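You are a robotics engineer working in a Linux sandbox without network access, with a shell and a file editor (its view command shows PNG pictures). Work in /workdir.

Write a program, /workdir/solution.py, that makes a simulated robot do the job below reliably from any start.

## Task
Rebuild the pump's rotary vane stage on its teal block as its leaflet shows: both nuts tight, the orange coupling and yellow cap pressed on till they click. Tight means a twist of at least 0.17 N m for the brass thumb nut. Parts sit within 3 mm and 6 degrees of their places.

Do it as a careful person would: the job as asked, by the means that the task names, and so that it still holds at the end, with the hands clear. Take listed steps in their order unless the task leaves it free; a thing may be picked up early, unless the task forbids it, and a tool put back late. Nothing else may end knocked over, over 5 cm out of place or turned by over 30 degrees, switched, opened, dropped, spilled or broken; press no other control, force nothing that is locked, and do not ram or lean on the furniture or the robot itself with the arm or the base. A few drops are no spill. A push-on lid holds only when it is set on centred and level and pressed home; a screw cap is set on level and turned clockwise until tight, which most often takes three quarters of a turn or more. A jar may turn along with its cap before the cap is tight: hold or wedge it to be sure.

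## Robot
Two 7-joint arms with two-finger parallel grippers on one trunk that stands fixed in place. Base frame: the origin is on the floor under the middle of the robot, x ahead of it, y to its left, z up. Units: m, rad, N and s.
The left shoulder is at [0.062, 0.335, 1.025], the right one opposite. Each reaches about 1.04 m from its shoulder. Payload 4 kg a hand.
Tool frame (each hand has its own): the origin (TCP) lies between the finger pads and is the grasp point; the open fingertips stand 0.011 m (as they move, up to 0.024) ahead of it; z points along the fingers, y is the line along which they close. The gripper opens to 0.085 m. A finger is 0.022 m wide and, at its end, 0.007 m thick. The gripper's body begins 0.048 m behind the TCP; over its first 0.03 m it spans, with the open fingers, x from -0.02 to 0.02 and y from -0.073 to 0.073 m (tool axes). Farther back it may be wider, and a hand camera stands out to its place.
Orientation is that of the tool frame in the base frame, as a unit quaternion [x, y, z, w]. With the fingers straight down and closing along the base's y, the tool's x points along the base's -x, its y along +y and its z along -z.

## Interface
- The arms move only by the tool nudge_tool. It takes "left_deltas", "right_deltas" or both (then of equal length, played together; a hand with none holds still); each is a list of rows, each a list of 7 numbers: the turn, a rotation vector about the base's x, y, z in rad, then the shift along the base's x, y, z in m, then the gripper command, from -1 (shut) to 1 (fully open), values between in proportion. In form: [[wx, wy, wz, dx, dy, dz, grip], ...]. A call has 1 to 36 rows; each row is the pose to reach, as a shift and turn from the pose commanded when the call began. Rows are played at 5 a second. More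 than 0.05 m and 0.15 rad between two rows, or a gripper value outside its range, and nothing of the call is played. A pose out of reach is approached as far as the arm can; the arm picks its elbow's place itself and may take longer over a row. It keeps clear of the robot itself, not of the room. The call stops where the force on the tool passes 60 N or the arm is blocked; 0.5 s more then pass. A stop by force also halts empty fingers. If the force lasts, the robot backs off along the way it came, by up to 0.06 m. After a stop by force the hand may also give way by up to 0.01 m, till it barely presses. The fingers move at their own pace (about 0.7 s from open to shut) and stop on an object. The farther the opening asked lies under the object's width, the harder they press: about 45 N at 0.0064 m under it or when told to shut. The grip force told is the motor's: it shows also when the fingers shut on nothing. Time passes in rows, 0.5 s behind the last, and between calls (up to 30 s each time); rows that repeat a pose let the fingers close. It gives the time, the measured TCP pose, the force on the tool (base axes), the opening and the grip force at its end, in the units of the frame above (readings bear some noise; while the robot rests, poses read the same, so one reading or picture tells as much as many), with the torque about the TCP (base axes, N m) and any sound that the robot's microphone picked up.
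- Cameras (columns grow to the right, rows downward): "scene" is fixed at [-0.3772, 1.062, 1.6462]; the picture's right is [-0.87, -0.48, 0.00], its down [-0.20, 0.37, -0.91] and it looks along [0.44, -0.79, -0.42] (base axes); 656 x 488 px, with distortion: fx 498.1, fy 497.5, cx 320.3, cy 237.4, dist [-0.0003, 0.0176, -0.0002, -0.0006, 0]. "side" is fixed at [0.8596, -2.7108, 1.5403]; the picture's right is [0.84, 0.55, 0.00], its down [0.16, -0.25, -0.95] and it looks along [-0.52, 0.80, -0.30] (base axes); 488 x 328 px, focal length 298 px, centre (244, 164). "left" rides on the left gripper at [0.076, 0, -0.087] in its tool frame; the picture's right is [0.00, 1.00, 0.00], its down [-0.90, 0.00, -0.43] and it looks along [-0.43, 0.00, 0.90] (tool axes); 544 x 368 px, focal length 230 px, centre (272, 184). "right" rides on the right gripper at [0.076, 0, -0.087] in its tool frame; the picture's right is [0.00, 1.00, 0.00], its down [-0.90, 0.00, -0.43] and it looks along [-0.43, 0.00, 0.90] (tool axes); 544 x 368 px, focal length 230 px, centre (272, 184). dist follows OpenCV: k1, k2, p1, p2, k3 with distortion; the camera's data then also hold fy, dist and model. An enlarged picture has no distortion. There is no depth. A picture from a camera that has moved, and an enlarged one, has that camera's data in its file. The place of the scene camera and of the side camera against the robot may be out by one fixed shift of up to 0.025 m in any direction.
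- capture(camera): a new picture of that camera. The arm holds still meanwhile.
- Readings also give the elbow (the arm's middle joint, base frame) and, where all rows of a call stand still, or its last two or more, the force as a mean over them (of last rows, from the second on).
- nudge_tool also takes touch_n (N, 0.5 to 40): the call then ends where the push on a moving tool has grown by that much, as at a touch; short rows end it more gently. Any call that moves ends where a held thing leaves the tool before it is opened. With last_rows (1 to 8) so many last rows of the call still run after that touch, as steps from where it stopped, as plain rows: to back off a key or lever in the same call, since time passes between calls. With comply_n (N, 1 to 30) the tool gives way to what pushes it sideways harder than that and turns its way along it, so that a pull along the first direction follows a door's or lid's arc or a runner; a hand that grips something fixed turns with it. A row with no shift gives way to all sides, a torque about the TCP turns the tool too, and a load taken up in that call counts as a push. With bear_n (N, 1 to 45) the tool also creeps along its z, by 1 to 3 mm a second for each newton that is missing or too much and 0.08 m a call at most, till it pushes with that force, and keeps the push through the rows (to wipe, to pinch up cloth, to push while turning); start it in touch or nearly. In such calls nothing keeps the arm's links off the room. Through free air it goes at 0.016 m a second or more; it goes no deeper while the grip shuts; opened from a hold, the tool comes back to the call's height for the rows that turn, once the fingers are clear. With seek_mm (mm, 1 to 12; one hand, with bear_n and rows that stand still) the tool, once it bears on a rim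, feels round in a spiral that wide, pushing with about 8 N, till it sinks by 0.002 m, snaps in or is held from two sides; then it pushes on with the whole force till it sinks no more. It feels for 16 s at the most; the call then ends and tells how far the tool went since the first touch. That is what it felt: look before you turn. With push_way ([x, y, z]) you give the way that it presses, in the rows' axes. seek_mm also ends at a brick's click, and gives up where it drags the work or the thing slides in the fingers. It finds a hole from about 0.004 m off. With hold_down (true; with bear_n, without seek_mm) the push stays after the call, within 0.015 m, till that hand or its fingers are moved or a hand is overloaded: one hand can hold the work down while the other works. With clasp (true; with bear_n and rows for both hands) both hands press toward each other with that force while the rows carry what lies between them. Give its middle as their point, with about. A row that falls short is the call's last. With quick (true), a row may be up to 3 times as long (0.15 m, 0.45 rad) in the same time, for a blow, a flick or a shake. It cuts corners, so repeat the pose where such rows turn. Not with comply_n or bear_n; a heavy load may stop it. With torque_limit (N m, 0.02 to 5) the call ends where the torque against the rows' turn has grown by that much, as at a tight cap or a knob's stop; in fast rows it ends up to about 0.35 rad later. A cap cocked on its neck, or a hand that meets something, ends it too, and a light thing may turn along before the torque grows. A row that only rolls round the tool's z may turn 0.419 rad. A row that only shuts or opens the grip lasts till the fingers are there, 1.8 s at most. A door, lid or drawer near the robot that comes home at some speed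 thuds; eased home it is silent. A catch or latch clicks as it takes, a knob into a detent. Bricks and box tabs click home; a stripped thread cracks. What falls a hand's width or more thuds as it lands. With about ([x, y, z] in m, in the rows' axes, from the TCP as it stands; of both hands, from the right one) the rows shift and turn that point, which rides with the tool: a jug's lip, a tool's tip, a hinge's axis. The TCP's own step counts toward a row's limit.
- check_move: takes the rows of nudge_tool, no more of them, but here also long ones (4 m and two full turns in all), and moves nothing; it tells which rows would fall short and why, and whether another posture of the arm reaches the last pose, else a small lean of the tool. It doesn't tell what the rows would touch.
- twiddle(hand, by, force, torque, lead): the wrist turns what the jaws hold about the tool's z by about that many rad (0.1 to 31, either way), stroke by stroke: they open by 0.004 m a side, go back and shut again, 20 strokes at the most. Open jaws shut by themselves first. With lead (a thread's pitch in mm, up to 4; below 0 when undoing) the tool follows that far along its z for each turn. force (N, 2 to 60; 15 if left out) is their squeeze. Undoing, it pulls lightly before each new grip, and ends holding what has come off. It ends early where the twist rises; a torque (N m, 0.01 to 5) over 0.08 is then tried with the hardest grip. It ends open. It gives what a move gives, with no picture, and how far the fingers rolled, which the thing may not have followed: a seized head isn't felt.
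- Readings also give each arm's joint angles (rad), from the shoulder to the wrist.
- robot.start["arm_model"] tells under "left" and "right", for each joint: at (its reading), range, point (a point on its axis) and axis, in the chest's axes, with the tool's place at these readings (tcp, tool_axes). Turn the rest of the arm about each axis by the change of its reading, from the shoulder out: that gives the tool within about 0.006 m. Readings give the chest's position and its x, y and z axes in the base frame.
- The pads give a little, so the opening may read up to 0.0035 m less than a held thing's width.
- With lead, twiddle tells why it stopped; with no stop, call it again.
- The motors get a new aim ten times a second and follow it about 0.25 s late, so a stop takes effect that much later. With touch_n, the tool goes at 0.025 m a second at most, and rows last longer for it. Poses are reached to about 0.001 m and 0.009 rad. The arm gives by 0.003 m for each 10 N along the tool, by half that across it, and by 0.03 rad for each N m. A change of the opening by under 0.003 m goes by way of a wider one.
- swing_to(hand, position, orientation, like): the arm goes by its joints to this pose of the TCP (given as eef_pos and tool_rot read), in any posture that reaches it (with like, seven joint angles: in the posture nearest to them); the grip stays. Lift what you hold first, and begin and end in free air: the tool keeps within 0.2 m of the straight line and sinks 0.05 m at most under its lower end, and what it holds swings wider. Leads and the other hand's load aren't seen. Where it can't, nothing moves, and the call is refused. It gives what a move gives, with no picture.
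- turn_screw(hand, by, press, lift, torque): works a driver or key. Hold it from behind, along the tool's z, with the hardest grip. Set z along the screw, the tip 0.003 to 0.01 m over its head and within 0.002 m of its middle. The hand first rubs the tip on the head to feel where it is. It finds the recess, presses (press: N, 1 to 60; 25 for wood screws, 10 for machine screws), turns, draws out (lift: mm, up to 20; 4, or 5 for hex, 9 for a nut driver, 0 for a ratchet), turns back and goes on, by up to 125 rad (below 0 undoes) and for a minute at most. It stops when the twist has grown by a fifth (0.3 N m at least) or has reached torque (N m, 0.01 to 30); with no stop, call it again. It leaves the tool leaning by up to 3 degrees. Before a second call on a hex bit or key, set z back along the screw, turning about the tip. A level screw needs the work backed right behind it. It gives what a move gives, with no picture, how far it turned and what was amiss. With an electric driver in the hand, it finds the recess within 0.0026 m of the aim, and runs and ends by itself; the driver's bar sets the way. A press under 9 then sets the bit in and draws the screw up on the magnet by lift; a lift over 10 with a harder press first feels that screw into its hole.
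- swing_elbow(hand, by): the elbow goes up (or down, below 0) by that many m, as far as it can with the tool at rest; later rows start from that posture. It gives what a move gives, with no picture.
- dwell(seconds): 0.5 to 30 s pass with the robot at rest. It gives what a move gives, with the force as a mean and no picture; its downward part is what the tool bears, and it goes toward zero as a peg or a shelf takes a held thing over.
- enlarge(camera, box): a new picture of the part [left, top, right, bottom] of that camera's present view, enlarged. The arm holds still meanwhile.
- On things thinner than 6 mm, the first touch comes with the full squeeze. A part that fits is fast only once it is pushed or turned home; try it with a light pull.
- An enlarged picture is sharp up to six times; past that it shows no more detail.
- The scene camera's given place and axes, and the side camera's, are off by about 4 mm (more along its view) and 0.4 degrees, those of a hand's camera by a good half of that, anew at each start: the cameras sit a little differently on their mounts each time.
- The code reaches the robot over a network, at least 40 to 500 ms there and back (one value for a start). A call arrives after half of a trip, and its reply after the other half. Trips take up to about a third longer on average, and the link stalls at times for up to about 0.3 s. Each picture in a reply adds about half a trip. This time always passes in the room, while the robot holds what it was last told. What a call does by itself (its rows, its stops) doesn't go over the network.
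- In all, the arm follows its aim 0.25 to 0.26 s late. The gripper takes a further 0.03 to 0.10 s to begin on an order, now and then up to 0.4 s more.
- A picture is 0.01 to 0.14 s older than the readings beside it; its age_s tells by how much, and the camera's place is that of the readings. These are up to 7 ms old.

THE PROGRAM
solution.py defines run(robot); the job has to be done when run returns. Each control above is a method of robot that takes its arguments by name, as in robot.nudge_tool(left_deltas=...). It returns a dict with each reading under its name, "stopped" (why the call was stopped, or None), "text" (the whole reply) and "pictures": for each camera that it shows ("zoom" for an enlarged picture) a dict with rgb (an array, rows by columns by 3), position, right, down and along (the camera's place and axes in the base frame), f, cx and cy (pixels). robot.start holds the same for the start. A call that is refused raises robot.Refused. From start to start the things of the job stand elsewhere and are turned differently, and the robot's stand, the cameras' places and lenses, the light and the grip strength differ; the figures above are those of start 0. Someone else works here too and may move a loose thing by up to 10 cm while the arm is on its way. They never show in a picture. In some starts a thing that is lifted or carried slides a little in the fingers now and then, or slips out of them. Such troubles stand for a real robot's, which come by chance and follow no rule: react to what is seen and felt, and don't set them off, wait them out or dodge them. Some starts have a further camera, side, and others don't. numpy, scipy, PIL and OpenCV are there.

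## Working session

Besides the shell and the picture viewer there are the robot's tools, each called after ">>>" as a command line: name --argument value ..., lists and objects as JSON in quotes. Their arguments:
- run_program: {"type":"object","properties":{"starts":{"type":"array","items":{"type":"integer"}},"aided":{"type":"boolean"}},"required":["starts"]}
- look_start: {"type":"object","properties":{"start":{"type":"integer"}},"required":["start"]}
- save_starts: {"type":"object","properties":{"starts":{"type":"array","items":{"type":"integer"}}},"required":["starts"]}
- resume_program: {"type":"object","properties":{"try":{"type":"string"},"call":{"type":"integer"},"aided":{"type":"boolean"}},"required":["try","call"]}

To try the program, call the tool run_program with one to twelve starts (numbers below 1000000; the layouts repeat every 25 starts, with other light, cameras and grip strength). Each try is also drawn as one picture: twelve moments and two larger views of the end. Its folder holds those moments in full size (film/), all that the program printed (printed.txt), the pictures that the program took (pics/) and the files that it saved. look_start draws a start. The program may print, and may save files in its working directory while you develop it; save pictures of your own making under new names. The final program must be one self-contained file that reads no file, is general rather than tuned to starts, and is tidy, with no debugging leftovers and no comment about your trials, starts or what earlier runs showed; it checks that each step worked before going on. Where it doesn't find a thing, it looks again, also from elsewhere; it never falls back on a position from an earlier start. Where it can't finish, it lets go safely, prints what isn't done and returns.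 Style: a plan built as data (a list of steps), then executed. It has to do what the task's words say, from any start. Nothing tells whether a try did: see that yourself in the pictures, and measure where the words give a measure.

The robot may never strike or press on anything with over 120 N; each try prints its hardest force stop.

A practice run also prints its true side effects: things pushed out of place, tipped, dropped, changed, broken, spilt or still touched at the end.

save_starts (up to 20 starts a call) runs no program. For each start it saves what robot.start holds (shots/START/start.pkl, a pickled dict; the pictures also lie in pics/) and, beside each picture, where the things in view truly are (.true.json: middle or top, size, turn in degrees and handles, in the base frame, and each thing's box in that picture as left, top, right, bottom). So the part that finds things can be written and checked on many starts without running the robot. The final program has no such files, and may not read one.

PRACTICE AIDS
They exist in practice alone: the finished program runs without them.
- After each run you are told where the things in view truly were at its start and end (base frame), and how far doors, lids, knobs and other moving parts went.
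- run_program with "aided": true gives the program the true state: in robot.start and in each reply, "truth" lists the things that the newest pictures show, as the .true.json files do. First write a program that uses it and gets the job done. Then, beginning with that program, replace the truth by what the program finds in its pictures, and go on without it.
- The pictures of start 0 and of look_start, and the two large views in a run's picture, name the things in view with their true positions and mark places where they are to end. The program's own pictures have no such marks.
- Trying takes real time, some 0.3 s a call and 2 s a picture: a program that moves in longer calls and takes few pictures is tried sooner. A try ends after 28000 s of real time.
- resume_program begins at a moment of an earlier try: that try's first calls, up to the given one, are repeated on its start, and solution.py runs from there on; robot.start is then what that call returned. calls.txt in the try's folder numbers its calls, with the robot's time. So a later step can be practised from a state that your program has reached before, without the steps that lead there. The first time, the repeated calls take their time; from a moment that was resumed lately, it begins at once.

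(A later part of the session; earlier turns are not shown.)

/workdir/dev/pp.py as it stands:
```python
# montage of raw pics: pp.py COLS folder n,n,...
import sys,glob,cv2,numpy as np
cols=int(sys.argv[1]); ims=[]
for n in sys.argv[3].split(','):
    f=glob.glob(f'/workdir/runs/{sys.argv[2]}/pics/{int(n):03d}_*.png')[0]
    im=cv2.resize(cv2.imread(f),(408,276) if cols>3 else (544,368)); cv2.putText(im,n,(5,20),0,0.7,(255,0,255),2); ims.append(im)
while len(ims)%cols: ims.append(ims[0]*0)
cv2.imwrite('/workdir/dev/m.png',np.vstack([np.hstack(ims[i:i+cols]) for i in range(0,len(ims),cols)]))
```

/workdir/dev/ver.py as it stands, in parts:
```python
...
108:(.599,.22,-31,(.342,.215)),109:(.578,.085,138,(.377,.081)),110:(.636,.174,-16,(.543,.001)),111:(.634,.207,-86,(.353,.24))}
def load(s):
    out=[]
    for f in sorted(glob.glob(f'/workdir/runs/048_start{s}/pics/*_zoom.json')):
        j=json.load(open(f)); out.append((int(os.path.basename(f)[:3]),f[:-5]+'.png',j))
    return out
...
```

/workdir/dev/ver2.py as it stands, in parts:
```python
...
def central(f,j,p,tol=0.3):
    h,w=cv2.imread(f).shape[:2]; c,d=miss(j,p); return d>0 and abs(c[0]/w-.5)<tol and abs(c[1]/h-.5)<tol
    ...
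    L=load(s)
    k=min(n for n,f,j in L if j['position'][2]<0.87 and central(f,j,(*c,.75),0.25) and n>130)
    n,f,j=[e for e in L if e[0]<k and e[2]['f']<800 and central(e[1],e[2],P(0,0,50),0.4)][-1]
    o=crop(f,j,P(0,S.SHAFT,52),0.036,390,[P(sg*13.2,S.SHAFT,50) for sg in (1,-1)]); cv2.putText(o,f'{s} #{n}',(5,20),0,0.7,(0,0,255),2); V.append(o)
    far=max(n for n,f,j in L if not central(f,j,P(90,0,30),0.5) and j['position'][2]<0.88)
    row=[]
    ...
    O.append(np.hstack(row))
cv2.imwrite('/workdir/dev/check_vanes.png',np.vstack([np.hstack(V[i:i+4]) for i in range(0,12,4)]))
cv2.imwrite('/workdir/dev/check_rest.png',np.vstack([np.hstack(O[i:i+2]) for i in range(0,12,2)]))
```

View /workdir/dev/check_troubles.png

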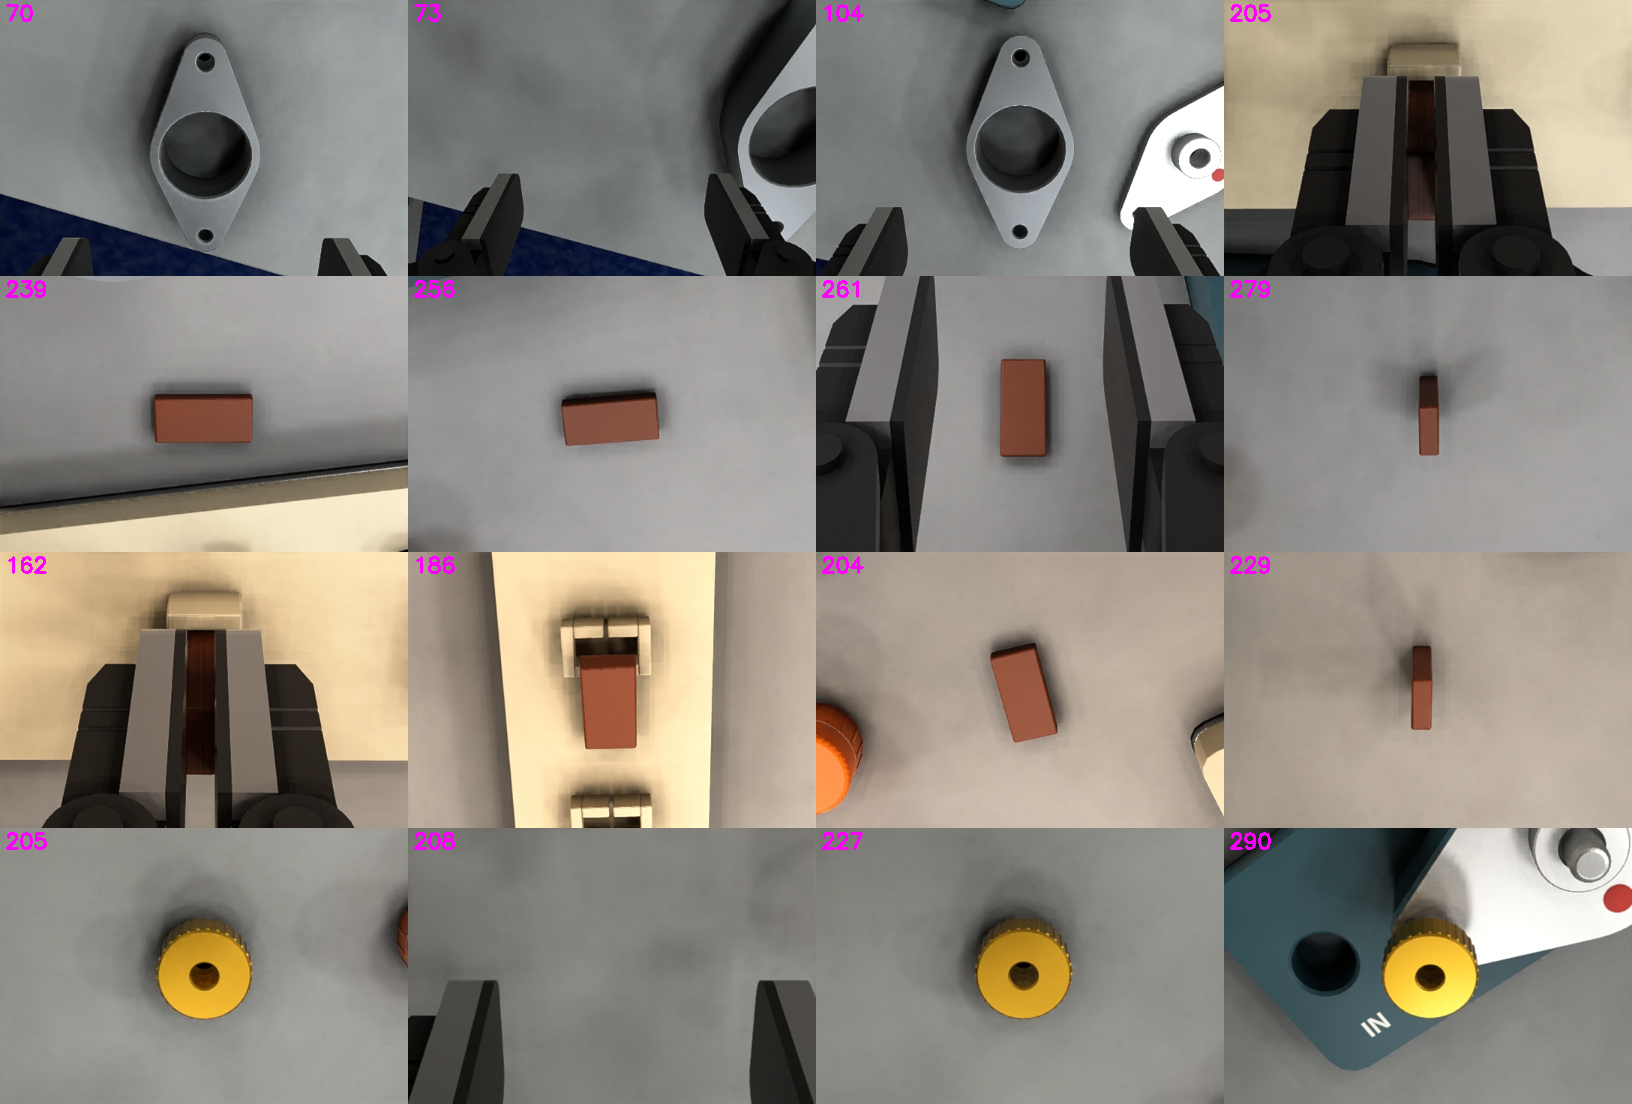

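>>> run_program --starts '[112,113,114,115,116,117,118,119,120,121,122,123]' --aided false

```text
start 112: the program ran to its end; ended at 810 s after 338 calls; force stops 0; side effects: none; picture: runs/049_start112/film.png
truly, at the start (base frame, m): pump block middle [0.488, -0.244, 0.775], turned -89.0 degrees; pump stator middle [0.513, -0.044, 0.754], turned -50.0 degrees; slotted rotor middle [0.62, -0.408, 0.782], turned -75.0 degrees; pump vane middle [0.524, -0.433, 0.771], turned -75.0 degrees; pump vane middle [0.57, -0.421, 0.771], turned -75.0 degrees; stator cover middle [0.375, -0.06, 0.75], turned 116.0 degrees; inlet strainer middle [0.276, -0.3, 0.752], turned 119.0 degrees; exhaust poppet middle [0.477, -0.445, 0.757], turned -75.0 degrees; brass thumb nut middle [0.586, -0.165, 0.748], turned -35.0 degrees; brass thumb nut middle [0.355, -0.245, 0.748], turned -158.0 degrees; drive coupling middle [0.286, -0.23, 0.75], turned 18.0 degrees; exhaust cap middle [0.382, -0.175, 0.755], turned 132.0 degrees; funnel cup middle [0.45, -0.535, 0.774], turned -90.0 degrees; funnel lid middle [0.345, -0.59, 0.753], turned -90.0 degrees; rubber bung middle [0.42, -0.625, 0.751], turned -90.0 degrees; side-arm flask middle [0.542, -0.603, 0.792], turned 60.0 degrees
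truly, at the end (base frame, m): pump block middle [0.488, -0.243, 0.775], turned -89.0 degrees; pump stator middle [0.489, -0.243, 0.778], turned 91.0 degrees; slotted rotor middle [0.491, -0.244, 0.788], turned -88.0 degrees; pump vane middle [0.491, -0.257, 0.777], turned 92.0 degrees; pump vane middle [0.49, -0.23, 0.777], turned 92.0 degrees; stator cover middle [0.488, -0.244, 0.802], turned -89.0 degrees; inlet strainer middle [0.487, -0.154, 0.76], turned -91.0 degrees; exhaust poppet middle [0.489, -0.333, 0.776], turned -88.0 degrees; brass thumb nut middle [0.489, -0.291, 0.808], turned -81.0 degrees; brass thumb nut middle [0.488, -0.196, 0.808], turned -167.0 degrees; drive coupling middle [0.491, -0.244, 0.824], turned 34.0 degrees; exhaust cap middle [0.489, -0.333, 0.779], turned -33.0 degrees; funnel cup middle [0.45, -0.535, 0.774], turned -90.0 degrees; funnel lid middle [0.345, -0.59, 0.753], turned -90.0 degrees; rubber bung middle [0.42, -0.625, 0.751], turned -90.0 degrees; side-arm flask middle [0.542, -0.603, 0.792], turned 60.0 degrees
Done: stator over the studs
Done: rotor into the stator
Done: first vane into its slot
Done: second vane into its slot
Done: cover on, red dot to red dot
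Done: first nut on and tight
Done: second nut on and tight
Done: coupling pressed on the shaft
Done: strainer into IN
Done: poppet into OUT
Done: cap pressed on over the poppet

start 113: the program ran to its end; ended at 1000 s after 415 calls; force stops 0; side effects: none; picture: runs/049_start113/film.png
truly, at the start (base frame, m): pump block middle [0.582, 0.205, 0.775], turned -93.0 degrees; pump stator middle [0.503, 0.397, 0.754], turned 109.0 degrees; slotted rotor middle [0.736, 0.135, 0.782], turned -46.0 degrees; pump vane middle [0.665, 0.065, 0.771], turned -46.0 degrees; pump vane middle [0.698, 0.098, 0.771], turned -46.0 degrees; stator cover middle [0.34, 0.226, 0.75], turned -16.0 degrees; inlet strainer middle [0.481, 0.076, 0.752], turned 29.0 degrees; exhaust poppet middle [0.629, 0.031, 0.757], turned -46.0 degrees; brass thumb nut middle [0.525, 0.047, 0.748], turned -92.0 degrees; brass thumb nut middle [0.817, 0.015, 0.748], turned 31.0 degrees; drive coupling middle [0.421, 0.278, 0.75], turned -146.0 degrees; exhaust cap middle [0.44, 0.112, 0.755], turned -117.0 degrees; funnel lid middle [0.732, -0.173, 0.753], turned -45.0 degrees; funnel cup middle [0.767, -0.06, 0.774], turned -45.0 degrees; rotary vane stage leaflet middle [0.752, 0.42, 0.873], turned -49.0 degrees; rotor stand middle [0.682, 0.083, 0.753], turned -46.0 degrees
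truly, at the end (base frame, m): pump block middle [0.583, 0.205, 0.775], turned -93.0 degrees; pump stator middle [0.583, 0.205, 0.778], turned 87.0 degrees; slotted rotor middle [0.585, 0.205, 0.788], turned -93.0 degrees; stator cover middle [0.583, 0.205, 0.802], turned -93.0 degrees; inlet strainer middle [0.587, 0.295, 0.76], turned 88.0 degrees; exhaust poppet middle [0.578, 0.115, 0.776], turned -62.0 degrees; brass thumb nut middle [0.58, 0.157, 0.808], turned -123.0 degrees; brass thumb nut middle [0.585, 0.253, 0.808], turned 36.0 degrees; drive coupling middle [0.585, 0.205, 0.823], turned 151.0 degrees; exhaust cap middle [0.578, 0.115, 0.779], turned 165.0 degrees; door lever middle [0.538, 0.907, 1.021], turned to -0.0 degrees (shut 0.0, open 40.0)
truly, parts that move: door lever turns from 0 (shut) to 40 (open) degrees: -0 at the start, -0 to -0 on the way, -0 at the end
Done: stator over the studs
Done: rotor into the stator
Done: first vane into its slot
Done: second vane into its slot
  the cover has slipped out of the fingers
Done: cover on, red dot to red dot
Done: first nut on and tight
Done: second nut on and tight
Done: coupling pressed on the shaft
  the strainer has slipped out of the fingers
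Done: strainer into IN
Done: poppet into OUT
Done: cap pressed on over the poppet

start 114: the program ran to its end; ended at 763 s after 328 calls; force stops 0; side effects: none; picture: runs/049_start114/film.png
truly, at the start (base frame, m): pump block middle [0.59, -0.216, 0.775], turned 87.0 degrees; pump stator middle [0.633, -0.022, 0.754], turned -5.0 degrees; slotted rotor middle [0.659, -0.444, 0.782], turned -93.0 degrees; pump vane middle [0.561, -0.44, 0.771], turned -93.0 degrees; pump vane middle [0.608, -0.442, 0.771], turned -93.0 degrees; stator cover middle [0.406, -0.177, 0.75], turned 166.0 degrees; inlet strainer middle [0.34, -0.276, 0.752], turned -165.0 degrees; exhaust poppet middle [0.512, -0.437, 0.757], turned -93.0 degrees; brass thumb nut middle [0.49, -0.303, 0.748], turned 109.0 degrees; brass thumb nut middle [0.676, -0.215, 0.748], turned 27.0 degrees; drive coupling middle [0.424, -0.348, 0.75], turned -113.0 degrees; exhaust cap middle [0.663, -0.362, 0.755], turned -83.0 degrees; funnel cup middle [0.5, -0.535, 0.774], turned -90.0 degrees; side-arm flask middle [0.591, -0.603, 0.792], turned 60.0 degrees; rubber bung middle [0.47, -0.625, 0.751], turned -90.0 degrees; funnel lid middle [0.395, -0.59, 0.753], turned -90.0 degrees
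truly, at the end (base frame, m): pump block middle [0.59, -0.216, 0.775], turned 87.0 degrees; pump stator middle [0.59, -0.216, 0.778], turned 87.0 degrees; slotted rotor middle [0.588, -0.216, 0.788], turned -93.0 degrees; pump vane middle [0.588, -0.203, 0.777], turned 86.0 degrees; pump vane middle [0.587, -0.229, 0.777], turned 87.0 degrees; stator cover middle [0.59, -0.216, 0.802], turned 87.0 degrees; inlet strainer middle [0.585, -0.307, 0.76], turned 70.0 degrees; exhaust poppet middle [0.596, -0.126, 0.776], turned -36.0 degrees; brass thumb nut middle [0.588, -0.264, 0.808], turned 142.0 degrees; brass thumb nut middle [0.593, -0.168, 0.808], turned 25.0 degrees; drive coupling middle [0.588, -0.216, 0.823], turned -87.0 degrees; exhaust cap middle [0.596, -0.126, 0.779], turned 95.0 degrees; funnel lid middle [0.395, -0.59, 0.753], turned -90.0 degrees; funnel cup middle [0.5, -0.535, 0.774], turned -90.0 degrees; rubber bung middle [0.47, -0.625, 0.751], turned -90.0 degrees; side-arm flask middle [0.591, -0.603, 0.792], turned 60.0 degrees
Done: stator over the studs
Done: rotor into the stator
Done: first vane into its slot
Done: second vane into its slot
Done: cover on, red dot to red dot
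Done: first nut on and tight
Done: second nut on and tight
Done: coupling pressed on the shaft
Done: strainer into IN
Done: poppet into OUT
Done: cap pressed on over the poppet

start 115: the program ran to its end; ended at 877 s after 390 calls; force stops 0; side effects: none; picture: runs/049_start115/film.png
truly, at the start (base frame, m): pump block middle [0.554, 0.109, 0.775], turned 20.0 degrees; pump stator middle [0.487, 0.262, 0.754], turned 64.0 degrees; slotted rotor middle [0.781, -0.04, 0.782], turned -42.0 degrees; pump vane middle [0.715, -0.114, 0.771], turned -42.0 degrees; pump vane middle [0.746, -0.079, 0.771], turned -42.0 degrees; stator cover middle [0.409, 0.011, 0.75], turned -42.0 degrees; inlet strainer middle [0.608, -0.252, 0.752], turned 24.0 degrees; exhaust poppet middle [0.683, -0.151, 0.757], turned -42.0 degrees; brass thumb nut middle [0.408, 0.174, 0.748], turned 167.0 degrees; drive coupling middle [0.656, -0.065, 0.75], turned 13.0 degrees; exhaust cap middle [0.53, -0.102, 0.755], turned -26.0 degrees; funnel cup middle [0.767, -0.202, 0.774], turned -45.0 degrees; rotor stand middle [0.732, -0.095, 0.753], turned -42.0 degrees; funnel lid middle [0.732, -0.315, 0.753], turned -45.0 degrees; rotary vane stage leaflet middle [0.828, 0.221, 0.873], turned -51.0 degrees; rubber bung middle [0.81, -0.286, 0.751], turned -45.0 degrees
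truly, at the end (base frame, m): pump block middle [0.554, 0.109, 0.775], turned 20.0 degrees; pump stator middle [0.554, 0.109, 0.778], turned 19.0 degrees; slotted rotor middle [0.554, 0.111, 0.788], turned 19.0 degrees; pump vane middle [0.54, 0.107, 0.777], turned 20.0 degrees; pump vane middle [0.567, 0.116, 0.777], turned -160.0 degrees; stator cover middle [0.554, 0.109, 0.802], turned 20.0 degrees; inlet strainer middle [0.469, 0.079, 0.76], turned 29.0 degrees; exhaust poppet middle [0.639, 0.139, 0.776], turned -38.0 degrees; brass thumb nut middle [0.509, 0.093, 0.808], turned -81.0 degrees; brass thumb nut middle [0.599, 0.125, 0.808], turned 116.0 degrees; drive coupling middle [0.554, 0.112, 0.823], turned 18.0 degrees; exhaust cap middle [0.639, 0.139, 0.779], turned 6.0 degrees; door lever middle [0.538, 0.766, 1.021], turned to -0.0 degrees (shut 0.0, open 40.0); door middle [0.334, 0.97, 0.999], turned to 0.0 degrees (shut 0.0, open 100.0)
truly, parts that move: door turns from 0 (shut) to 100 (open) degrees: 0 at the start, 0 to 0 on the way, 0 at the end; door lever turns from 0 (shut) to 40 (open) degrees: -0 at the start, -0 to -0 on the way, -0 at the end
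Done: stator over the studs
Done: rotor into the stator
Done: first vane into its slot
Done: second vane into its slot
Done: cover on, red dot to red dot
Done: first nut on and tight
Done: second nut on and tight
Done: coupling pressed on the shaft
Done: strainer into IN
Done: poppet into OUT
Done: cap pressed on over the poppet

start 116: the program ran to its end; ended at 1211 s after 513 calls; force stops 0; side effects: none; picture: runs/049_start116/film.png
truly, at the start (base frame, m): pump block middle [0.508, 0.212, 0.775], turned 145.0 degrees; pump stator middle [0.613, 0.287, 0.754], turned 133.0 degrees; slotted rotor middle [0.766, 0.061, 0.782], turned -53.0 degrees; pump vane middle [0.687, 0.001, 0.771], turned -53.0 degrees; pump vane middle [0.725, 0.029, 0.771], turned -53.0 degrees; stator cover middle [0.348, 0.148, 0.75], turned -54.0 degrees; inlet strainer middle [0.523, -0.032, 0.752], turned 137.0 degrees; exhaust poppet middle [0.648, -0.028, 0.757], turned -53.0 degrees; brass thumb nut middle [0.491, 0.05, 0.748], turned 22.0 degrees; brass thumb nut middle [0.332, 0.289, 0.748], turned -28.0 degrees; drive coupling middle [0.435, 0.027, 0.75], turned -55.0 degrees; exhaust cap middle [0.705, 0.209, 0.755], turned -88.0 degrees; rotary vane stage leaflet middle [0.772, 0.425, 0.873], turned -43.0 degrees; rotor stand middle [0.707, 0.016, 0.753], turned -53.0 degrees; funnel cup middle [0.767, -0.06, 0.774], turned -45.0 degrees; funnel lid middle [0.732, -0.173, 0.753], turned -45.0 degrees
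truly, at the end (base frame, m): pump block middle [0.508, 0.212, 0.775], turned 145.0 degrees; pump stator middle [0.507, 0.212, 0.778], turned 145.0 degrees; slotted rotor middle [0.506, 0.21, 0.788], turned -34.0 degrees; pump vane middle [0.517, 0.203, 0.777], turned 146.0 degrees; stator cover middle [0.508, 0.212, 0.802], turned 145.0 degrees; inlet strainer middle [0.581, 0.16, 0.76], turned 145.0 degrees; exhaust poppet middle [0.434, 0.263, 0.776], turned 28.0 degrees; brass thumb nut middle [0.469, 0.239, 0.808], turned 33.0 degrees; drive coupling middle [0.506, 0.21, 0.823], turned -33.0 degrees; exhaust cap middle [0.434, 0.264, 0.779], turned -48.0 degrees; door lever middle [0.538, 0.907, 1.021], turned to -0.0 degrees (shut 0.0, open 40.0)
truly, parts that move: door lever turns from 0 (shut) to 40 (open) degrees: -0 at the start, -0 to -0 on the way, -0 at the end
  the stator does not show where it was
Done: stator over the studs
  the rotor has slipped out of the fingers
Done: rotor into the stator
Done: first vane into its slot
  the vane has slipped out of the fingers
Done: second vane into its slot
Done: cover on, red dot to red dot
Done: first nut on and tight
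Done: second nut on and tight
Done: coupling pressed on the shaft
Done: strainer into IN
Done: poppet into OUT
Done: cap pressed on over the poppet

start 117: the program ran to its end; ended at 1162 s after 448 calls; force stops 0; side effects: none; picture: runs/049_start117/film.png
truly, at the start (base frame, m): pump block middle [0.498, -0.254, 0.775], turned -97.0 degrees; pump stator middle [0.615, -0.227, 0.754], turned 99.0 degrees; slotted rotor middle [0.63, -0.453, 0.782], turned -74.0 degrees; pump vane middle [0.534, -0.479, 0.771], turned -74.0 degrees; pump vane middle [0.58, -0.467, 0.771], turned -74.0 degrees; stator cover middle [0.572, -0.06, 0.75], turned -150.0 degrees; inlet strainer middle [0.371, -0.459, 0.752], turned -66.0 degrees; exhaust poppet middle [0.487, -0.492, 0.757], turned -74.0 degrees; brass thumb nut middle [0.369, -0.124, 0.748], turned 159.0 degrees; brass thumb nut middle [0.276, -0.266, 0.748], turned -111.0 degrees; drive coupling middle [0.279, -0.49, 0.75], turned -134.0 degrees; exhaust cap middle [0.371, -0.208, 0.755], turned -101.0 degrees; funnel cup middle [0.45, -0.585, 0.774], turned -90.0 degrees; funnel lid middle [0.345, -0.64, 0.753], turned -90.0 degrees; rotor stand middle [0.558, -0.472, 0.753], turned -74.0 degrees; rubber bung middle [0.42, -0.675, 0.751], turned -90.0 degrees
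truly, at the end (base frame, m): pump block middle [0.498, -0.254, 0.775], turned -97.0 degrees; pump stator middle [0.498, -0.254, 0.778], turned 83.0 degrees; slotted rotor middle [0.5, -0.255, 0.788], turned -97.0 degrees; stator cover middle [0.498, -0.254, 0.802], turned -97.0 degrees; inlet strainer middle [0.508, -0.164, 0.76], turned 2.0 degrees; brass thumb nut middle [0.491, -0.302, 0.808], turned 171.0 degrees; brass thumb nut middle [0.504, -0.206, 0.808], turned -97.0 degrees; drive coupling middle [0.5, -0.255, 0.823], turned -170.0 degrees; exhaust cap middle [0.486, -0.343, 0.779], turned 132.0 degrees; funnel cup middle [0.45, -0.585, 0.774], turned -90.0 degrees; funnel lid middle [0.345, -0.64, 0.753], turned -90.0 degrees; rubber bung middle [0.42, -0.675, 0.751], turned -90.0 degrees; side-arm flask middle [0.542, -0.653, 0.792], turned 60.0 degrees; rotor stand middle [0.558, -0.472, 0.753], turned -74.0 degrees; flask weight ring middle [0.47, -0.79, 0.753], turned -90.0 degrees
Done: stator over the studs
Done: rotor into the stator
Done: first vane into its slot
  the vane has slipped out of the fingers
Done: second vane into its slot
Done: cover on, red dot to red dot
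Done: first nut on and tight
  the thumb nut does not show where it was
Done: second nut on and tight
Done: coupling pressed on the shaft
Done: strainer into IN
Done: poppet into OUT
Done: cap pressed on over the poppet

start 118: the program ran to its end; ended at 897 s after 392 calls; force stops 0; side effects: none; picture: runs/049_start118/film.png
truly, at the start (base frame, m): pump block middle [0.627, 0.162, 0.775], turned -141.0 degrees; pump stator middle [0.513, 0.262, 0.754], turned 154.0 degrees; slotted rotor middle [0.752, 0.134, 0.782], turned -47.0 degrees; pump vane middle [0.68, 0.067, 0.771], turned -47.0 degrees; pump vane middle [0.714, 0.099, 0.771], turned -47.0 degrees; stator cover middle [0.36, 0.178, 0.75], turned -53.0 degrees; inlet strainer middle [0.545, -0.031, 0.752], turned 28.0 degrees; exhaust poppet middle [0.644, 0.034, 0.757], turned -47.0 degrees; brass thumb nut middle [0.434, 0.055, 0.748], turned 162.0 degrees; brass thumb nut middle [0.567, 0.324, 0.748], turned -171.0 degrees; drive coupling middle [0.83, 0.056, 0.75], turned 136.0 degrees; exhaust cap middle [0.68, -0.101, 0.755], turned -104.0 degrees; rotary vane stage leaflet middle [0.75, 0.416, 0.873], turned -43.0 degrees; funnel lid middle [0.732, -0.173, 0.753], turned -45.0 degrees; funnel cup middle [0.767, -0.06, 0.774], turned -45.0 degrees; rotor stand middle [0.698, 0.084, 0.753], turned -47.0 degrees
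truly, at the end (base frame, m): pump block middle [0.627, 0.162, 0.775], turned -141.0 degrees; pump stator middle [0.628, 0.162, 0.778], turned -142.0 degrees; slotted rotor middle [0.629, 0.16, 0.788], turned 39.0 degrees; stator cover middle [0.628, 0.162, 0.802], turned -141.0 degrees; inlet strainer middle [0.697, 0.218, 0.76], turned 67.0 degrees; exhaust poppet middle [0.558, 0.105, 0.776], turned -20.0 degrees; brass thumb nut middle [0.665, 0.192, 0.808], turned 161.0 degrees; brass thumb nut middle [0.59, 0.132, 0.808], turned 141.0 degrees; drive coupling middle [0.629, 0.16, 0.824], turned 144.0 degrees; exhaust cap middle [0.557, 0.105, 0.779], turned -82.0 degrees
Done: stator over the studs
Done: rotor into the stator
  the vane has slipped out of the fingers
  the vane has slipped out of the fingers
Done: first vane into its slot
Done: second vane into its slot
Done: cover on, red dot to red dot
Done: first nut on and tight
Done: second nut on and tight
Done: coupling pressed on the shaft
Done: strainer into IN
Done: poppet into OUT
Done: cap pressed on over the poppet

start 119: the program ran to its end; ended at 780 s after 340 calls; force stops 0; side effects: none; picture: runs/049_start119/film.png
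truly, at the start (base frame, m): pump block middle [0.475, -0.258, 0.775], turned -93.0 degrees; pump stator middle [0.511, -0.049, 0.754], turned -92.0 degrees; slotted rotor middle [0.523, -0.462, 0.782], turned -94.0 degrees; pump vane middle [0.424, -0.456, 0.771], turned -94.0 degrees; pump vane middle [0.471, -0.458, 0.771], turned -94.0 degrees; stator cover middle [0.358, -0.082, 0.75], turned -104.0 degrees; inlet strainer middle [0.361, 0.023, 0.752], turned 75.0 degrees; exhaust poppet middle [0.375, -0.452, 0.757], turned -94.0 degrees; brass thumb nut middle [0.339, -0.195, 0.748], turned -27.0 degrees; brass thumb nut middle [0.617, -0.345, 0.748], turned 155.0 degrees; drive coupling middle [0.597, -0.111, 0.75], turned -25.0 degrees; exhaust cap middle [0.349, -0.324, 0.755], turned -97.0 degrees; side-arm flask middle [0.541, -0.603, 0.792], turned 60.0 degrees; funnel cup middle [0.45, -0.535, 0.774], turned -90.0 degrees; rubber bung middle [0.42, -0.625, 0.751], turned -90.0 degrees; rotor stand middle [0.449, -0.457, 0.753], turned -94.0 degrees
truly, at the end (base frame, m): pump block middle [0.475, -0.258, 0.775], turned -93.0 degrees; pump stator middle [0.476, -0.258, 0.778], turned -93.0 degrees; slotted rotor middle [0.478, -0.259, 0.788], turned -93.0 degrees; pump vane middle [0.479, -0.246, 0.777], turned 87.0 degrees; pump vane middle [0.477, -0.272, 0.777], turned 87.0 degrees; stator cover middle [0.476, -0.259, 0.802], turned -93.0 degrees; inlet strainer middle [0.48, -0.168, 0.76], turned 148.0 degrees; exhaust poppet middle [0.471, -0.349, 0.776], turned -108.0 degrees; brass thumb nut middle [0.473, -0.306, 0.808], turned -2.0 degrees; brass thumb nut middle [0.478, -0.21, 0.808], turned -142.0 degrees; drive coupling middle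 [0.478, -0.259, 0.823], turned -57.0 degrees; exhaust cap middle [0.471, -0.348, 0.779], turned -175.0 degrees; funnel cup middle [0.45, -0.535, 0.774], turned -90.0 degrees; funnel lid middle [0.345, -0.59, 0.753], turned -90.0 degrees; rubber bung middle [0.42, -0.625, 0.751], turned -90.0 degrees; rotor stand middle [0.45, -0.457, 0.753], turned -94.0 degrees
Done: stator over the studs
Done: rotor into the stator
Done: first vane into its slot
Done: second vane into its slot
Done: cover on, red dot to red dot
Done: first nut on and tight
Done: second nut on and tight
Done: coupling pressed on the shaft
Done: strainer into IN
Done: poppet into OUT
Done: cap pressed on over the poppet

start 120: the program ran to its end; ended at 808 s after 367 calls; force stops 0; side effects: none; picture: runs/049_start120/film.png
truly, at the start (base frame, m): pump block middle [0.578, 0.095, 0.775], turned -43.0 degrees; pump stator middle [0.524, 0.31, 0.754], turned -27.0 degrees; slotted rotor middle [0.766, 0.018, 0.782], turned -36.0 degrees; pump vane middle [0.708, -0.063, 0.771], turned -36.0 degrees; pump vane middle [0.736, -0.024, 0.771], turned -36.0 degrees; stator cover middle [0.329, 0.109, 0.75], turned -12.0 degrees; inlet strainer middle [0.6, 0.219, 0.752], turned -63.0 degrees; exhaust poppet middle [0.679, -0.102, 0.757], turned -36.0 degrees; brass thumb nut middle [0.476, 0.007, 0.748], turned 4.0 degrees; brass thumb nut middle [0.551, 0.009, 0.748], turned 152.0 degrees; drive coupling middle [0.67, 0.199, 0.75], turned 101.0 degrees; exhaust cap middle [0.42, 0.06, 0.755], turned -122.0 degrees; rotary vane stage leaflet middle [0.798, 0.316, 0.873], turned -48.0 degrees; rotor stand middle [0.723, -0.042, 0.753], turned -36.0 degrees
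truly, at the end (base frame, m): pump block middle [0.578, 0.095, 0.775], turned -43.0 degrees; pump stator middle [0.578, 0.094, 0.778], turned -43.0 degrees; slotted rotor middle [0.58, 0.097, 0.788], turned -42.0 degrees; stator cover middle [0.578, 0.095, 0.802], turned -43.0 degrees; inlet strainer middle [0.512, 0.156, 0.76], turned -76.0 degrees; exhaust poppet middle [0.644, 0.033, 0.776], turned -58.0 degrees; brass thumb nut middle [0.613, 0.062, 0.808], turned -9.0 degrees; brass thumb nut middle [0.543, 0.128, 0.808], turned 143.0 degrees; drive coupling middle [0.579, 0.097, 0.823], turned 103.0 degrees; exhaust cap middle [0.643, 0.033, 0.779], turned -150.0 degrees
Done: stator over the studs
Done: rotor into the stator
Done: first vane into its slot
Done: second vane into its slot
Done: cover on, red dot to red dot
  the thumb nut does not show where it was
Done: first nut on and tight
Done: second nut on and tight
Done: coupling pressed on the shaft
Done: strainer into IN
Done: poppet into OUT
Done: cap pressed on over the poppet

start 121: the program ran to its end; ended at 886 s after 368 calls; force stops 0; side effects: none; picture: runs/049_start121/film.png
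truly, at the start (base frame, m): pump block middle [0.619, -0.027, 0.775], turned -70.0 degrees; pump stator middle [0.421, -0.038, 0.754], turned 133.0 degrees; slotted rotor middle [0.765, -0.144, 0.782], turned -42.0 degrees; pump vane middle [0.698, -0.217, 0.771], turned -42.0 degrees; pump vane middle [0.73, -0.182, 0.771], turned -42.0 degrees; stator cover middle [0.473, 0.09, 0.75], turned -119.0 degrees; inlet strainer middle [0.573, 0.245, 0.752], turned 133.0 degrees; exhaust poppet middle [0.665, -0.253, 0.757], turned -42.0 degrees; brass thumb nut middle [0.512, -0.188, 0.748], turned -98.0 degrees; brass thumb nut middle [0.367, 0.098, 0.748], turned 72.0 degrees; drive coupling middle [0.675, 0.084, 0.75], turned 73.0 degrees; exhaust cap middle [0.761, 0.007, 0.755], turned 26.0 degrees; rotor stand middle [0.715, -0.198, 0.753], turned -42.0 degrees; funnel cup middle [0.803, -0.237, 0.774], turned -45.0 degrees; funnel lid middle [0.767, -0.35, 0.753], turned -45.0 degrees
truly, at the end (base frame, m): pump block middle [0.619, -0.027, 0.775], turned -70.0 degrees; pump stator middle [0.619, -0.027, 0.778], turned -71.0 degrees; stator cover middle [0.619, -0.028, 0.802], turned -70.0 degrees; inlet strainer middle [0.589, 0.058, 0.76], turned 107.0 degrees; brass thumb nut middle [0.635, -0.072, 0.808], turned -123.0 degrees; brass thumb nut middle [0.603, 0.018, 0.808], turned -37.0 degrees; drive coupling middle [0.622, -0.027, 0.823], turned 54.0 degrees; exhaust cap middle [0.649, -0.112, 0.779], turned 51.0 degrees; door middle [0.369, 0.935, 0.999], turned to 0.0 degrees (shut 0.0, open 100.0)
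truly, parts that move: door turns from 0 (shut) to 100 (open) degrees: 0 at the start, 0 to 0 on the way, 0 at the end
Done: stator over the studs
Done: rotor into the stator
Done: first vane into its slot
Done: second vane into its slot
Done: cover on, red dot to red dot
Done: first nut on and tight
Done: second nut on and tight
Done: coupling pressed on the shaft
  the strainer is not between the fingers, which shut to 0 mm
Done: strainer into IN
Done: poppet into OUT
Done: cap pressed on over the poppet

start 122: the program ran to its end; ended at 1100 s after 435 calls; force stops 0; side effects: none; picture: runs/049_start122/film.png
truly, at the start (base frame, m): pump block middle [0.644, -0.01, 0.775], turned -44.0 degrees; pump stator middle [0.642, 0.186, 0.754], turned -47.0 degrees; slotted rotor middle [0.848, -0.079, 0.782], turned -55.0 degrees; stator cover middle [0.417, 0.017, 0.75], turned -110.0 degrees; inlet strainer middle [0.496, 0.223, 0.752], turned 132.0 degrees; exhaust poppet middle [0.727, -0.164, 0.757], turned -55.0 degrees; brass thumb nut middle [0.497, 0.144, 0.748], turned 176.0 degrees; brass thumb nut middle [0.657, -0.187, 0.748], turned 121.0 degrees; drive coupling middle [0.631, -0.115, 0.75], turned -31.0 degrees; exhaust cap middle [0.489, -0.08, 0.755], turned 116.0 degrees; funnel lid middle [0.803, -0.315, 0.753], turned -45.0 degrees; funnel cup middle [0.838, -0.202, 0.774], turned -45.0 degrees; rotor stand middle [0.787, -0.122, 0.753], turned -55.0 degrees; rubber bung middle [0.88, -0.286, 0.751], turned -45.0 degrees
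truly, at the end (base frame, m): pump block middle [0.644, -0.01, 0.775], turned -44.0 degrees; pump stator middle [0.644, -0.01, 0.778], turned -44.0 degrees; slotted rotor middle [0.646, -0.008, 0.788], turned -45.0 degrees; stator cover middle [0.644, -0.01, 0.802], turned -44.0 degrees; inlet strainer middle [0.579, 0.052, 0.76], turned 147.0 degrees; brass thumb nut middle [0.61, 0.024, 0.808], turned 157.0 degrees; brass thumb nut middle [0.679, -0.043, 0.808], turned 107.0 degrees; drive coupling middle [0.646, -0.008, 0.823], turned -1.0 degrees; exhaust cap middle [0.709, -0.072, 0.779], turned 102.0 degrees; door lever middle [0.609, 0.766, 1.021], turned to -0.0 degrees (shut 0.0, open 40.0)
truly, parts that move: door lever turns from 0 (shut) to 40 (open) degrees: -0 at the start, -0 to -0 on the way, -0 at the end
Done: stator over the studs
Done: rotor into the stator
Done: first vane into its slot
Done: second vane into its slot
Done: cover on, red dot to red dot
  the thumb nut has slipped out of the fingers
Done: first nut on and tight
  the thumb nut has slipped out of the fingers
  the thumb nut has slipped out of the fingers
  the thumb nut does not show where it was
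Done: second nut on and tight
Done: coupling pressed on the shaft
Done: strainer into IN
Done: poppet into OUT
Done: cap pressed on over the poppet

start 123: the program ran to its end; ended at 848 s after 377 calls; force stops 0; side effects: none; picture: runs/049_start123/film.png
truly, at the start (base frame, m): pump block middle [0.574, 0.166, 0.775], turned -48.0 degrees; pump stator middle [0.441, 0.373, 0.754], turned -132.0 degrees; slotted rotor middle [0.761, 0.097, 0.782], turned -51.0 degrees; pump vane middle [0.684, 0.034, 0.771], turned -51.0 degrees; pump vane middle [0.721, 0.064, 0.771], turned -51.0 degrees; stator cover middle [0.371, 0.174, 0.75], turned 58.0 degrees; inlet strainer middle [0.434, 0.251, 0.752], turned -151.0 degrees; exhaust poppet middle [0.646, 0.004, 0.757], turned -51.0 degrees; brass thumb nut middle [0.657, 0.266, 0.748], turned -33.0 degrees; brass thumb nut middle [0.514, 0.448, 0.748], turned 127.0 degrees; drive coupling middle [0.59, 0.361, 0.75], turned 120.0 degrees; exhaust cap middle [0.517, 0.093, 0.755], turned 30.0 degrees; rotary vane stage leaflet middle [0.768, 0.406, 0.873], turned -49.0 degrees; rotor stand middle [0.704, 0.05, 0.753], turned -51.0 degrees
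truly, at the end (base frame, m): pump block middle [0.574, 0.166, 0.775], turned -48.0 degrees; pump stator middle [0.575, 0.165, 0.778], turned 132.0 degrees; slotted rotor middle [0.576, 0.167, 0.788], turned -48.0 degrees; stator cover middle [0.574, 0.166, 0.802], turned -48.0 degrees; inlet strainer middle [0.514, 0.233, 0.76], turned -154.0 degrees; brass thumb nut middle [0.606, 0.13, 0.808], turned -45.0 degrees; brass thumb nut middle [0.542, 0.201, 0.808], turned 101.0 degrees; drive coupling middle [0.576, 0.167, 0.824], turned 117.0 degrees; exhaust cap middle [0.634, 0.099, 0.779], turned -18.0 degrees; door lever middle [0.538, 0.907, 1.021], turned to -0.0 degrees (shut 0.0, open 40.0)
truly, parts that move: door lever turns from 0 (shut) to 40 (open) degrees: -0 at the start, -0 to -0 on the way, -0 at the end
Done: stator over the studs
Done: rotor into the stator
Done: first vane into its slot
Done: second vane into its slot
Done: cover on, red dot to red dot
Done: first nut on and tight
  the thumb nut does not show where it was
Done: second nut on and tight
Done: coupling pressed on the shaft
Done: strainer into IN
Done: poppet into OUT
Done: cap pressed on over the poppet
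```

```bash
cd /workdir && python3 - <<'EOF'
s=open('dev/ver.py').read()
i=s.index('B={'); j=s.index('def load')
s=s[:i]+'''B={112:(.488,-.243,-89,(.375,-.06)),113:(.583,.205,-93,(.34,.226)),114:(.59,-.216,87,(.406,-.177)),115:(.554,.109,20,(.409,.011)),
116:(.508,.212,145,(.348,.148)),117:(.498,-.254,-97,(.572,-.06)),118:(.627,.162,-141,(.36,.178)),119:(.475,-.258,-93,(.358,-.082)),
120:(.578,.095,-43,(.329,.109)),121:(.619,-.027,-70,(.473,.09)),122:(.644,-.01,-44,(.417,.017)),123:(.574,.166,-48,(.371,.174))}
'''+s[j:].replace('048_','049_')
open('dev/ver.py','w').write(s)
t=open('dev/ver2.py').read().replace('check_vanes','check_vanes2').replace('check_rest','check_rest2').replace("j['position'][2]<0.87 and central(f,j,(*c,.75),0.25) and n>130","j['position'][2]<0.87 and j['f']<800 and central(f,j,(*c,.75),0.25) and n>130")
open('dev/ver2.py','w').write(t)
EOF
python3 dev/ver2.py; for s in 116 121; do echo "== $s"; python3 dev/ver.py $s | tr '|' '\n' | awk '$1>290' | tr '\n' '|' | sed 's/  */ /g'; echo; done; cat runs/04[89]_start*/printed.txt | grep -v ^Done | sort | uniq -c; grep -l slipped runs/04[89]_start*/printed.txt | wc -l; grep -c ^Done runs/04[89]_start*/printed.txt | cut -d: -f2 | uniq -c; cmp solution.py runs/049_start123/solution.py && echo same
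```

```text
== 116
 296 [-4 99] 0.959 1142 | 298 [-4 93] 0.89 1142 | 302 [-4 89] 0.868 1142 | 306 [-32 0] 0.978 364 | 308 [-37 1] 0.936 309 | 321 [-2 17] 0.984 521 | 322 [-11 -4] 0.984 1146 | 328 [112 144] 0.971 626 | 330 [118 144] 0.893 491 | 334 [121 144] 0.871 430 | 338 [14 16] 0.988 410 | 339 [-26 -4] 0.988 347 | 341 [-28 -5] 0.971 324 | 344 [ 4 11] 0.96 412 | 350 [-28 -5] 0.968 319 | 351 [4 9] 0.968 486 | 353 [-89 135] 0.972 1142 | 355 [-91 130] 0.889 1146 | 359 [-93 127] 0.868 1146 | 362 [47 32] 0.979 905 | 363 [ 1 -9] 0.979 467 | 365 [ 2 -10] 0.953 413 | 368 [46 14] 0.94 905 | 373 [ 2 -9] 0.977 467 | 374 [46 8] 0.977 1146 | 376 [41 -2] 1.011 461 | 378 [37 -8] 1.011 1142 | 382 [66 3] 0.958 1125 | 384 [67 6] 0.946 1142 | 388 [70 7] 0.923 1146 | 404 [32 13] 0.959 417 | 405 [ 38 -13] 0.959 1146 | 408 [171 32] 0.938 1146 | 410 [158 26] 0.856 1142 | 414 [149 24] 0.834 1142 | 417 [-48 93] 0.946 1142 | 418 [ 0 -14] 0.946 400 | 420 [ 0 -14] 0.919 359 | 423 [-48 44] 0.906 1142 | 428 [ 0 -14] 0.942 399 | 429 [-48 26] 0.942 1142 | 431 [ -2 -11] 1.013 563 | 432 [-49 18] 1.013 1142 | 434 [-31 5] 0.96 1135 | 436 [-29 6] 0.945 1146 | 441 [-25 7] 0.922 1142 | 456 [-38 4] 0.961 368 | 457 [-32 -6] 0.961 1156 | 460 [-57 195] 0.96 1142 | 462 [-65 197] 0.884 1146 | 466 [-70 197] 0.854 1018 | 469 [53 20] 0.964 879 | 470 [-34 4] 0.964 317 | 472 [-33 4] 0.955 308 | 475 [38 13] 0.943 879 | 481 [-35 3] 0.968 318 | 482 [26 10] 0.968 1142 | 484 [-159 191] 0.969 1142 | 486 [-162 191] 0.896 1142 | 490 [-165 190] 0.88 1105 | 493 [-48 13] 0.99 939 | 494 [-29 3] 0.99 417 | 496 [-56 -1] 0.92 379 | 499 [-87 1] 0.908 939 | 500 [-87 1] 0.908 939 | 501 [-63 -2] 0.908 380 | 503 [-59 -2] 0.914 375 | 506 [-87 0] 0.903 908 | 512 [-44 1] 0.938 372 | 513 [-91 1] 0.938 1142 | 515 [-257 123] 0.962 1142 | 517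 [-261 127] 0.891 1142 | 521 [-263 129] 0.87 1142 | 524 [139 28] 0.972 1146 | 525 [11 24] 0.971 413 | 527 [16 21] 0.917 355 | 530 [97 4] 0.904 1142 | 535 [10 30] 0.933 375 | 536 [93 2] 0.933 1142 | 538 [-172 -108] 0.961 1146 | 540 [-177 -107] 0.895 1083 | 544 [-183 -106] 0.863 880 | 547 [143 30] 0.975 820 | 548 [10 24] 0.975 419 | 550 [13 25] 0.927 367 | 554 [106 7] 0.915 820 | 560 [13 24] 0.926 367 | 561 [97 4] 0.926 939 |
== 121
 292 [-75 108] 0.883 1142 | 296 [-70 113] 0.855 1097 | 299 [-37 -32] 0.965 899 | 300 [-37 -32] 0.965 899 | 301 [26 15] 0.965 367 | 303 [25 15] 0.964 359 | 306 [-27 -20] 0.953 949 | 312 [24 15] 0.977 379 | 313 [-19 -13] 0.976 1146 | 315 [-259 45] 0.95 1142 | 317 [-252 40] 0.874 1142 | 327 [-24 13] 1.07 509 | 328 [-318 77] 1.07 1142 | 329 [-316 77] 1.07 1142 | 331 [-323 96] 0.962 1142 | 333 [-337 88] 0.965 1142 | 335 [-320 88] 0.961 1156 | 337 [-314 92] 0.888 1142 | 341 [-312 95] 0.868 1111 | 345 [-140 -10] 0.976 925 | 346 [-24 -20] 0.976 426 | 348 [-27 -30] 0.909 356 | 351 [-89 4] 0.896 925 | 356 [-27 -28] 0.921 371 | 357 [-86 4] 0.92 1142 | 361 [234 -25] 0.961 1146 | 363 [234 -20] 0.892 1142 | 367 [235 -17] 0.87 1142 | 370 [ 52 -41] 0.973 1146 | 371 [36 10] 0.974 451 | 373 [42 11] 0.918 355 | 376 [87 -5] 0.904 1146 | 383 [41 11] 0.936 387 | 384 [91 -2] 0.936 1142 | 386 [ 17 151] 0.981 1146 | 388 [ 18 153] 0.913 1146 | 392 [ 17 156] 0.878 911 | 395 [113 -24] 0.991 768 | 396 [1 5] 0.991 354 | 398 [16 2] 0.943 326 | 401 [102 -5] 0.932 768 | 408 [21 4] 0.937 322 | 409 [97 -3] 0.937 991 |
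      1   the cover has slipped out of the fingers
      1   the rotor has slipped out of the fingers
      2   the stator does not show where it was
      1   the strainer has slipped out of the fingers
      1   the strainer is not between the fingers, which shut to 0 mm
      5   the thumb nut does not show where it was
      3   the thumb nut has slipped out of the fingers
      6   the vane has slipped out of the fingers
7
     24 11
sameTraceback (most recent call last):
  File "/workdir/dev/ver2.py", line 17, in <module>
    k=min(n for n,f,j in L if j['position'][2]<0.87 and j['f']<800 and central(f,j,(*c,.75),0.25) and n>130)
ValueError: min() iterable argument is empty
```

```bash
cd /workdir && sed -i "s/j\['position'\]\[2\]<0.87 and j\['f'\]<800/j['position'][2]<0.88 and j['f']<800/" dev/ver2.py && python3 dev/ver2.py && python3 dev/pp.py 4 049_start116 374,404,405,456 && cp dev/m.png dev/a.png && python3 dev/pp.py 4 049_start121 315,317,328,335 && python3 -c "
import cv2,numpy as np
cv2.imwrite('dev/check_troubles2.png',np.vstack([cv2.imread(f'dev/{n}.png') for n in 'am']))"; grep -c twiddle runs/049_start116/calls.txt
```

```text
6Traceback (most recent call last):
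  File "/workdir/dev/ver2.py", line 17, in <module>
    k=min(n for n,f,j in L if j['position'][2]<0.88 and j['f']<800 and central(f,j,(*c,.75),0.25) and n>130)
ValueError: min() iterable argument is empty
```

```bash
cd /workdir && sed -i "s/j\['position'\]\[2\]<0.88 and j\['f'\]<800/j['position'][2]<0.99 and j['f']<900/; s/and n>130/and n>150/" dev/ver2.py && python3 dev/ver2.py; python3 dev/pp.py 4 049_start116 374,404,405,456 && cp dev/m.png dev/a.png && python3 dev/pp.py 4 049_start121 315,317,328,335 && python3 -c "
import cv2,numpy as np
cv2.imwrite('dev/check_troubles2.png',np.vstack([cv2.imread(f'dev/{n}.png') for n in 'am']))"; ls dev/check_*
```

```text
dev/check_rest.png
dev/check_troubles.png
dev/check_troubles2.png
dev/check_vanes.pngTraceback (most recent call last):
  File "/workdir/dev/ver2.py", line 23, in <module>
    n,f,j=[e for e in L if e[0]<lim and e[2]['f']>700 and central(e[1],e[2],p,0.2)][-1]
          ~~~~~~~~~~~~~~~~~~~~~~~~~~~~~~~~~~~~~~~~~~~~~~~~~~~~~~~~~~~~~~~~~~~~~~~~~^^^^
IndexError: list index out of range
```

```bash
cd /workdir && sed -i "s/and j\['position'\]\[2\]<0.88)/and j['position'][2]<0.92 and j['f']>700)/" dev/ver2.py && python3 dev/ver2.py; ls dev/check_*
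```

```text
dev/check_rest.png
dev/check_rest2.png
dev/check_troubles.png
dev/check_troubles2.png
dev/check_vanes.png
dev/check_vanes2.png
```

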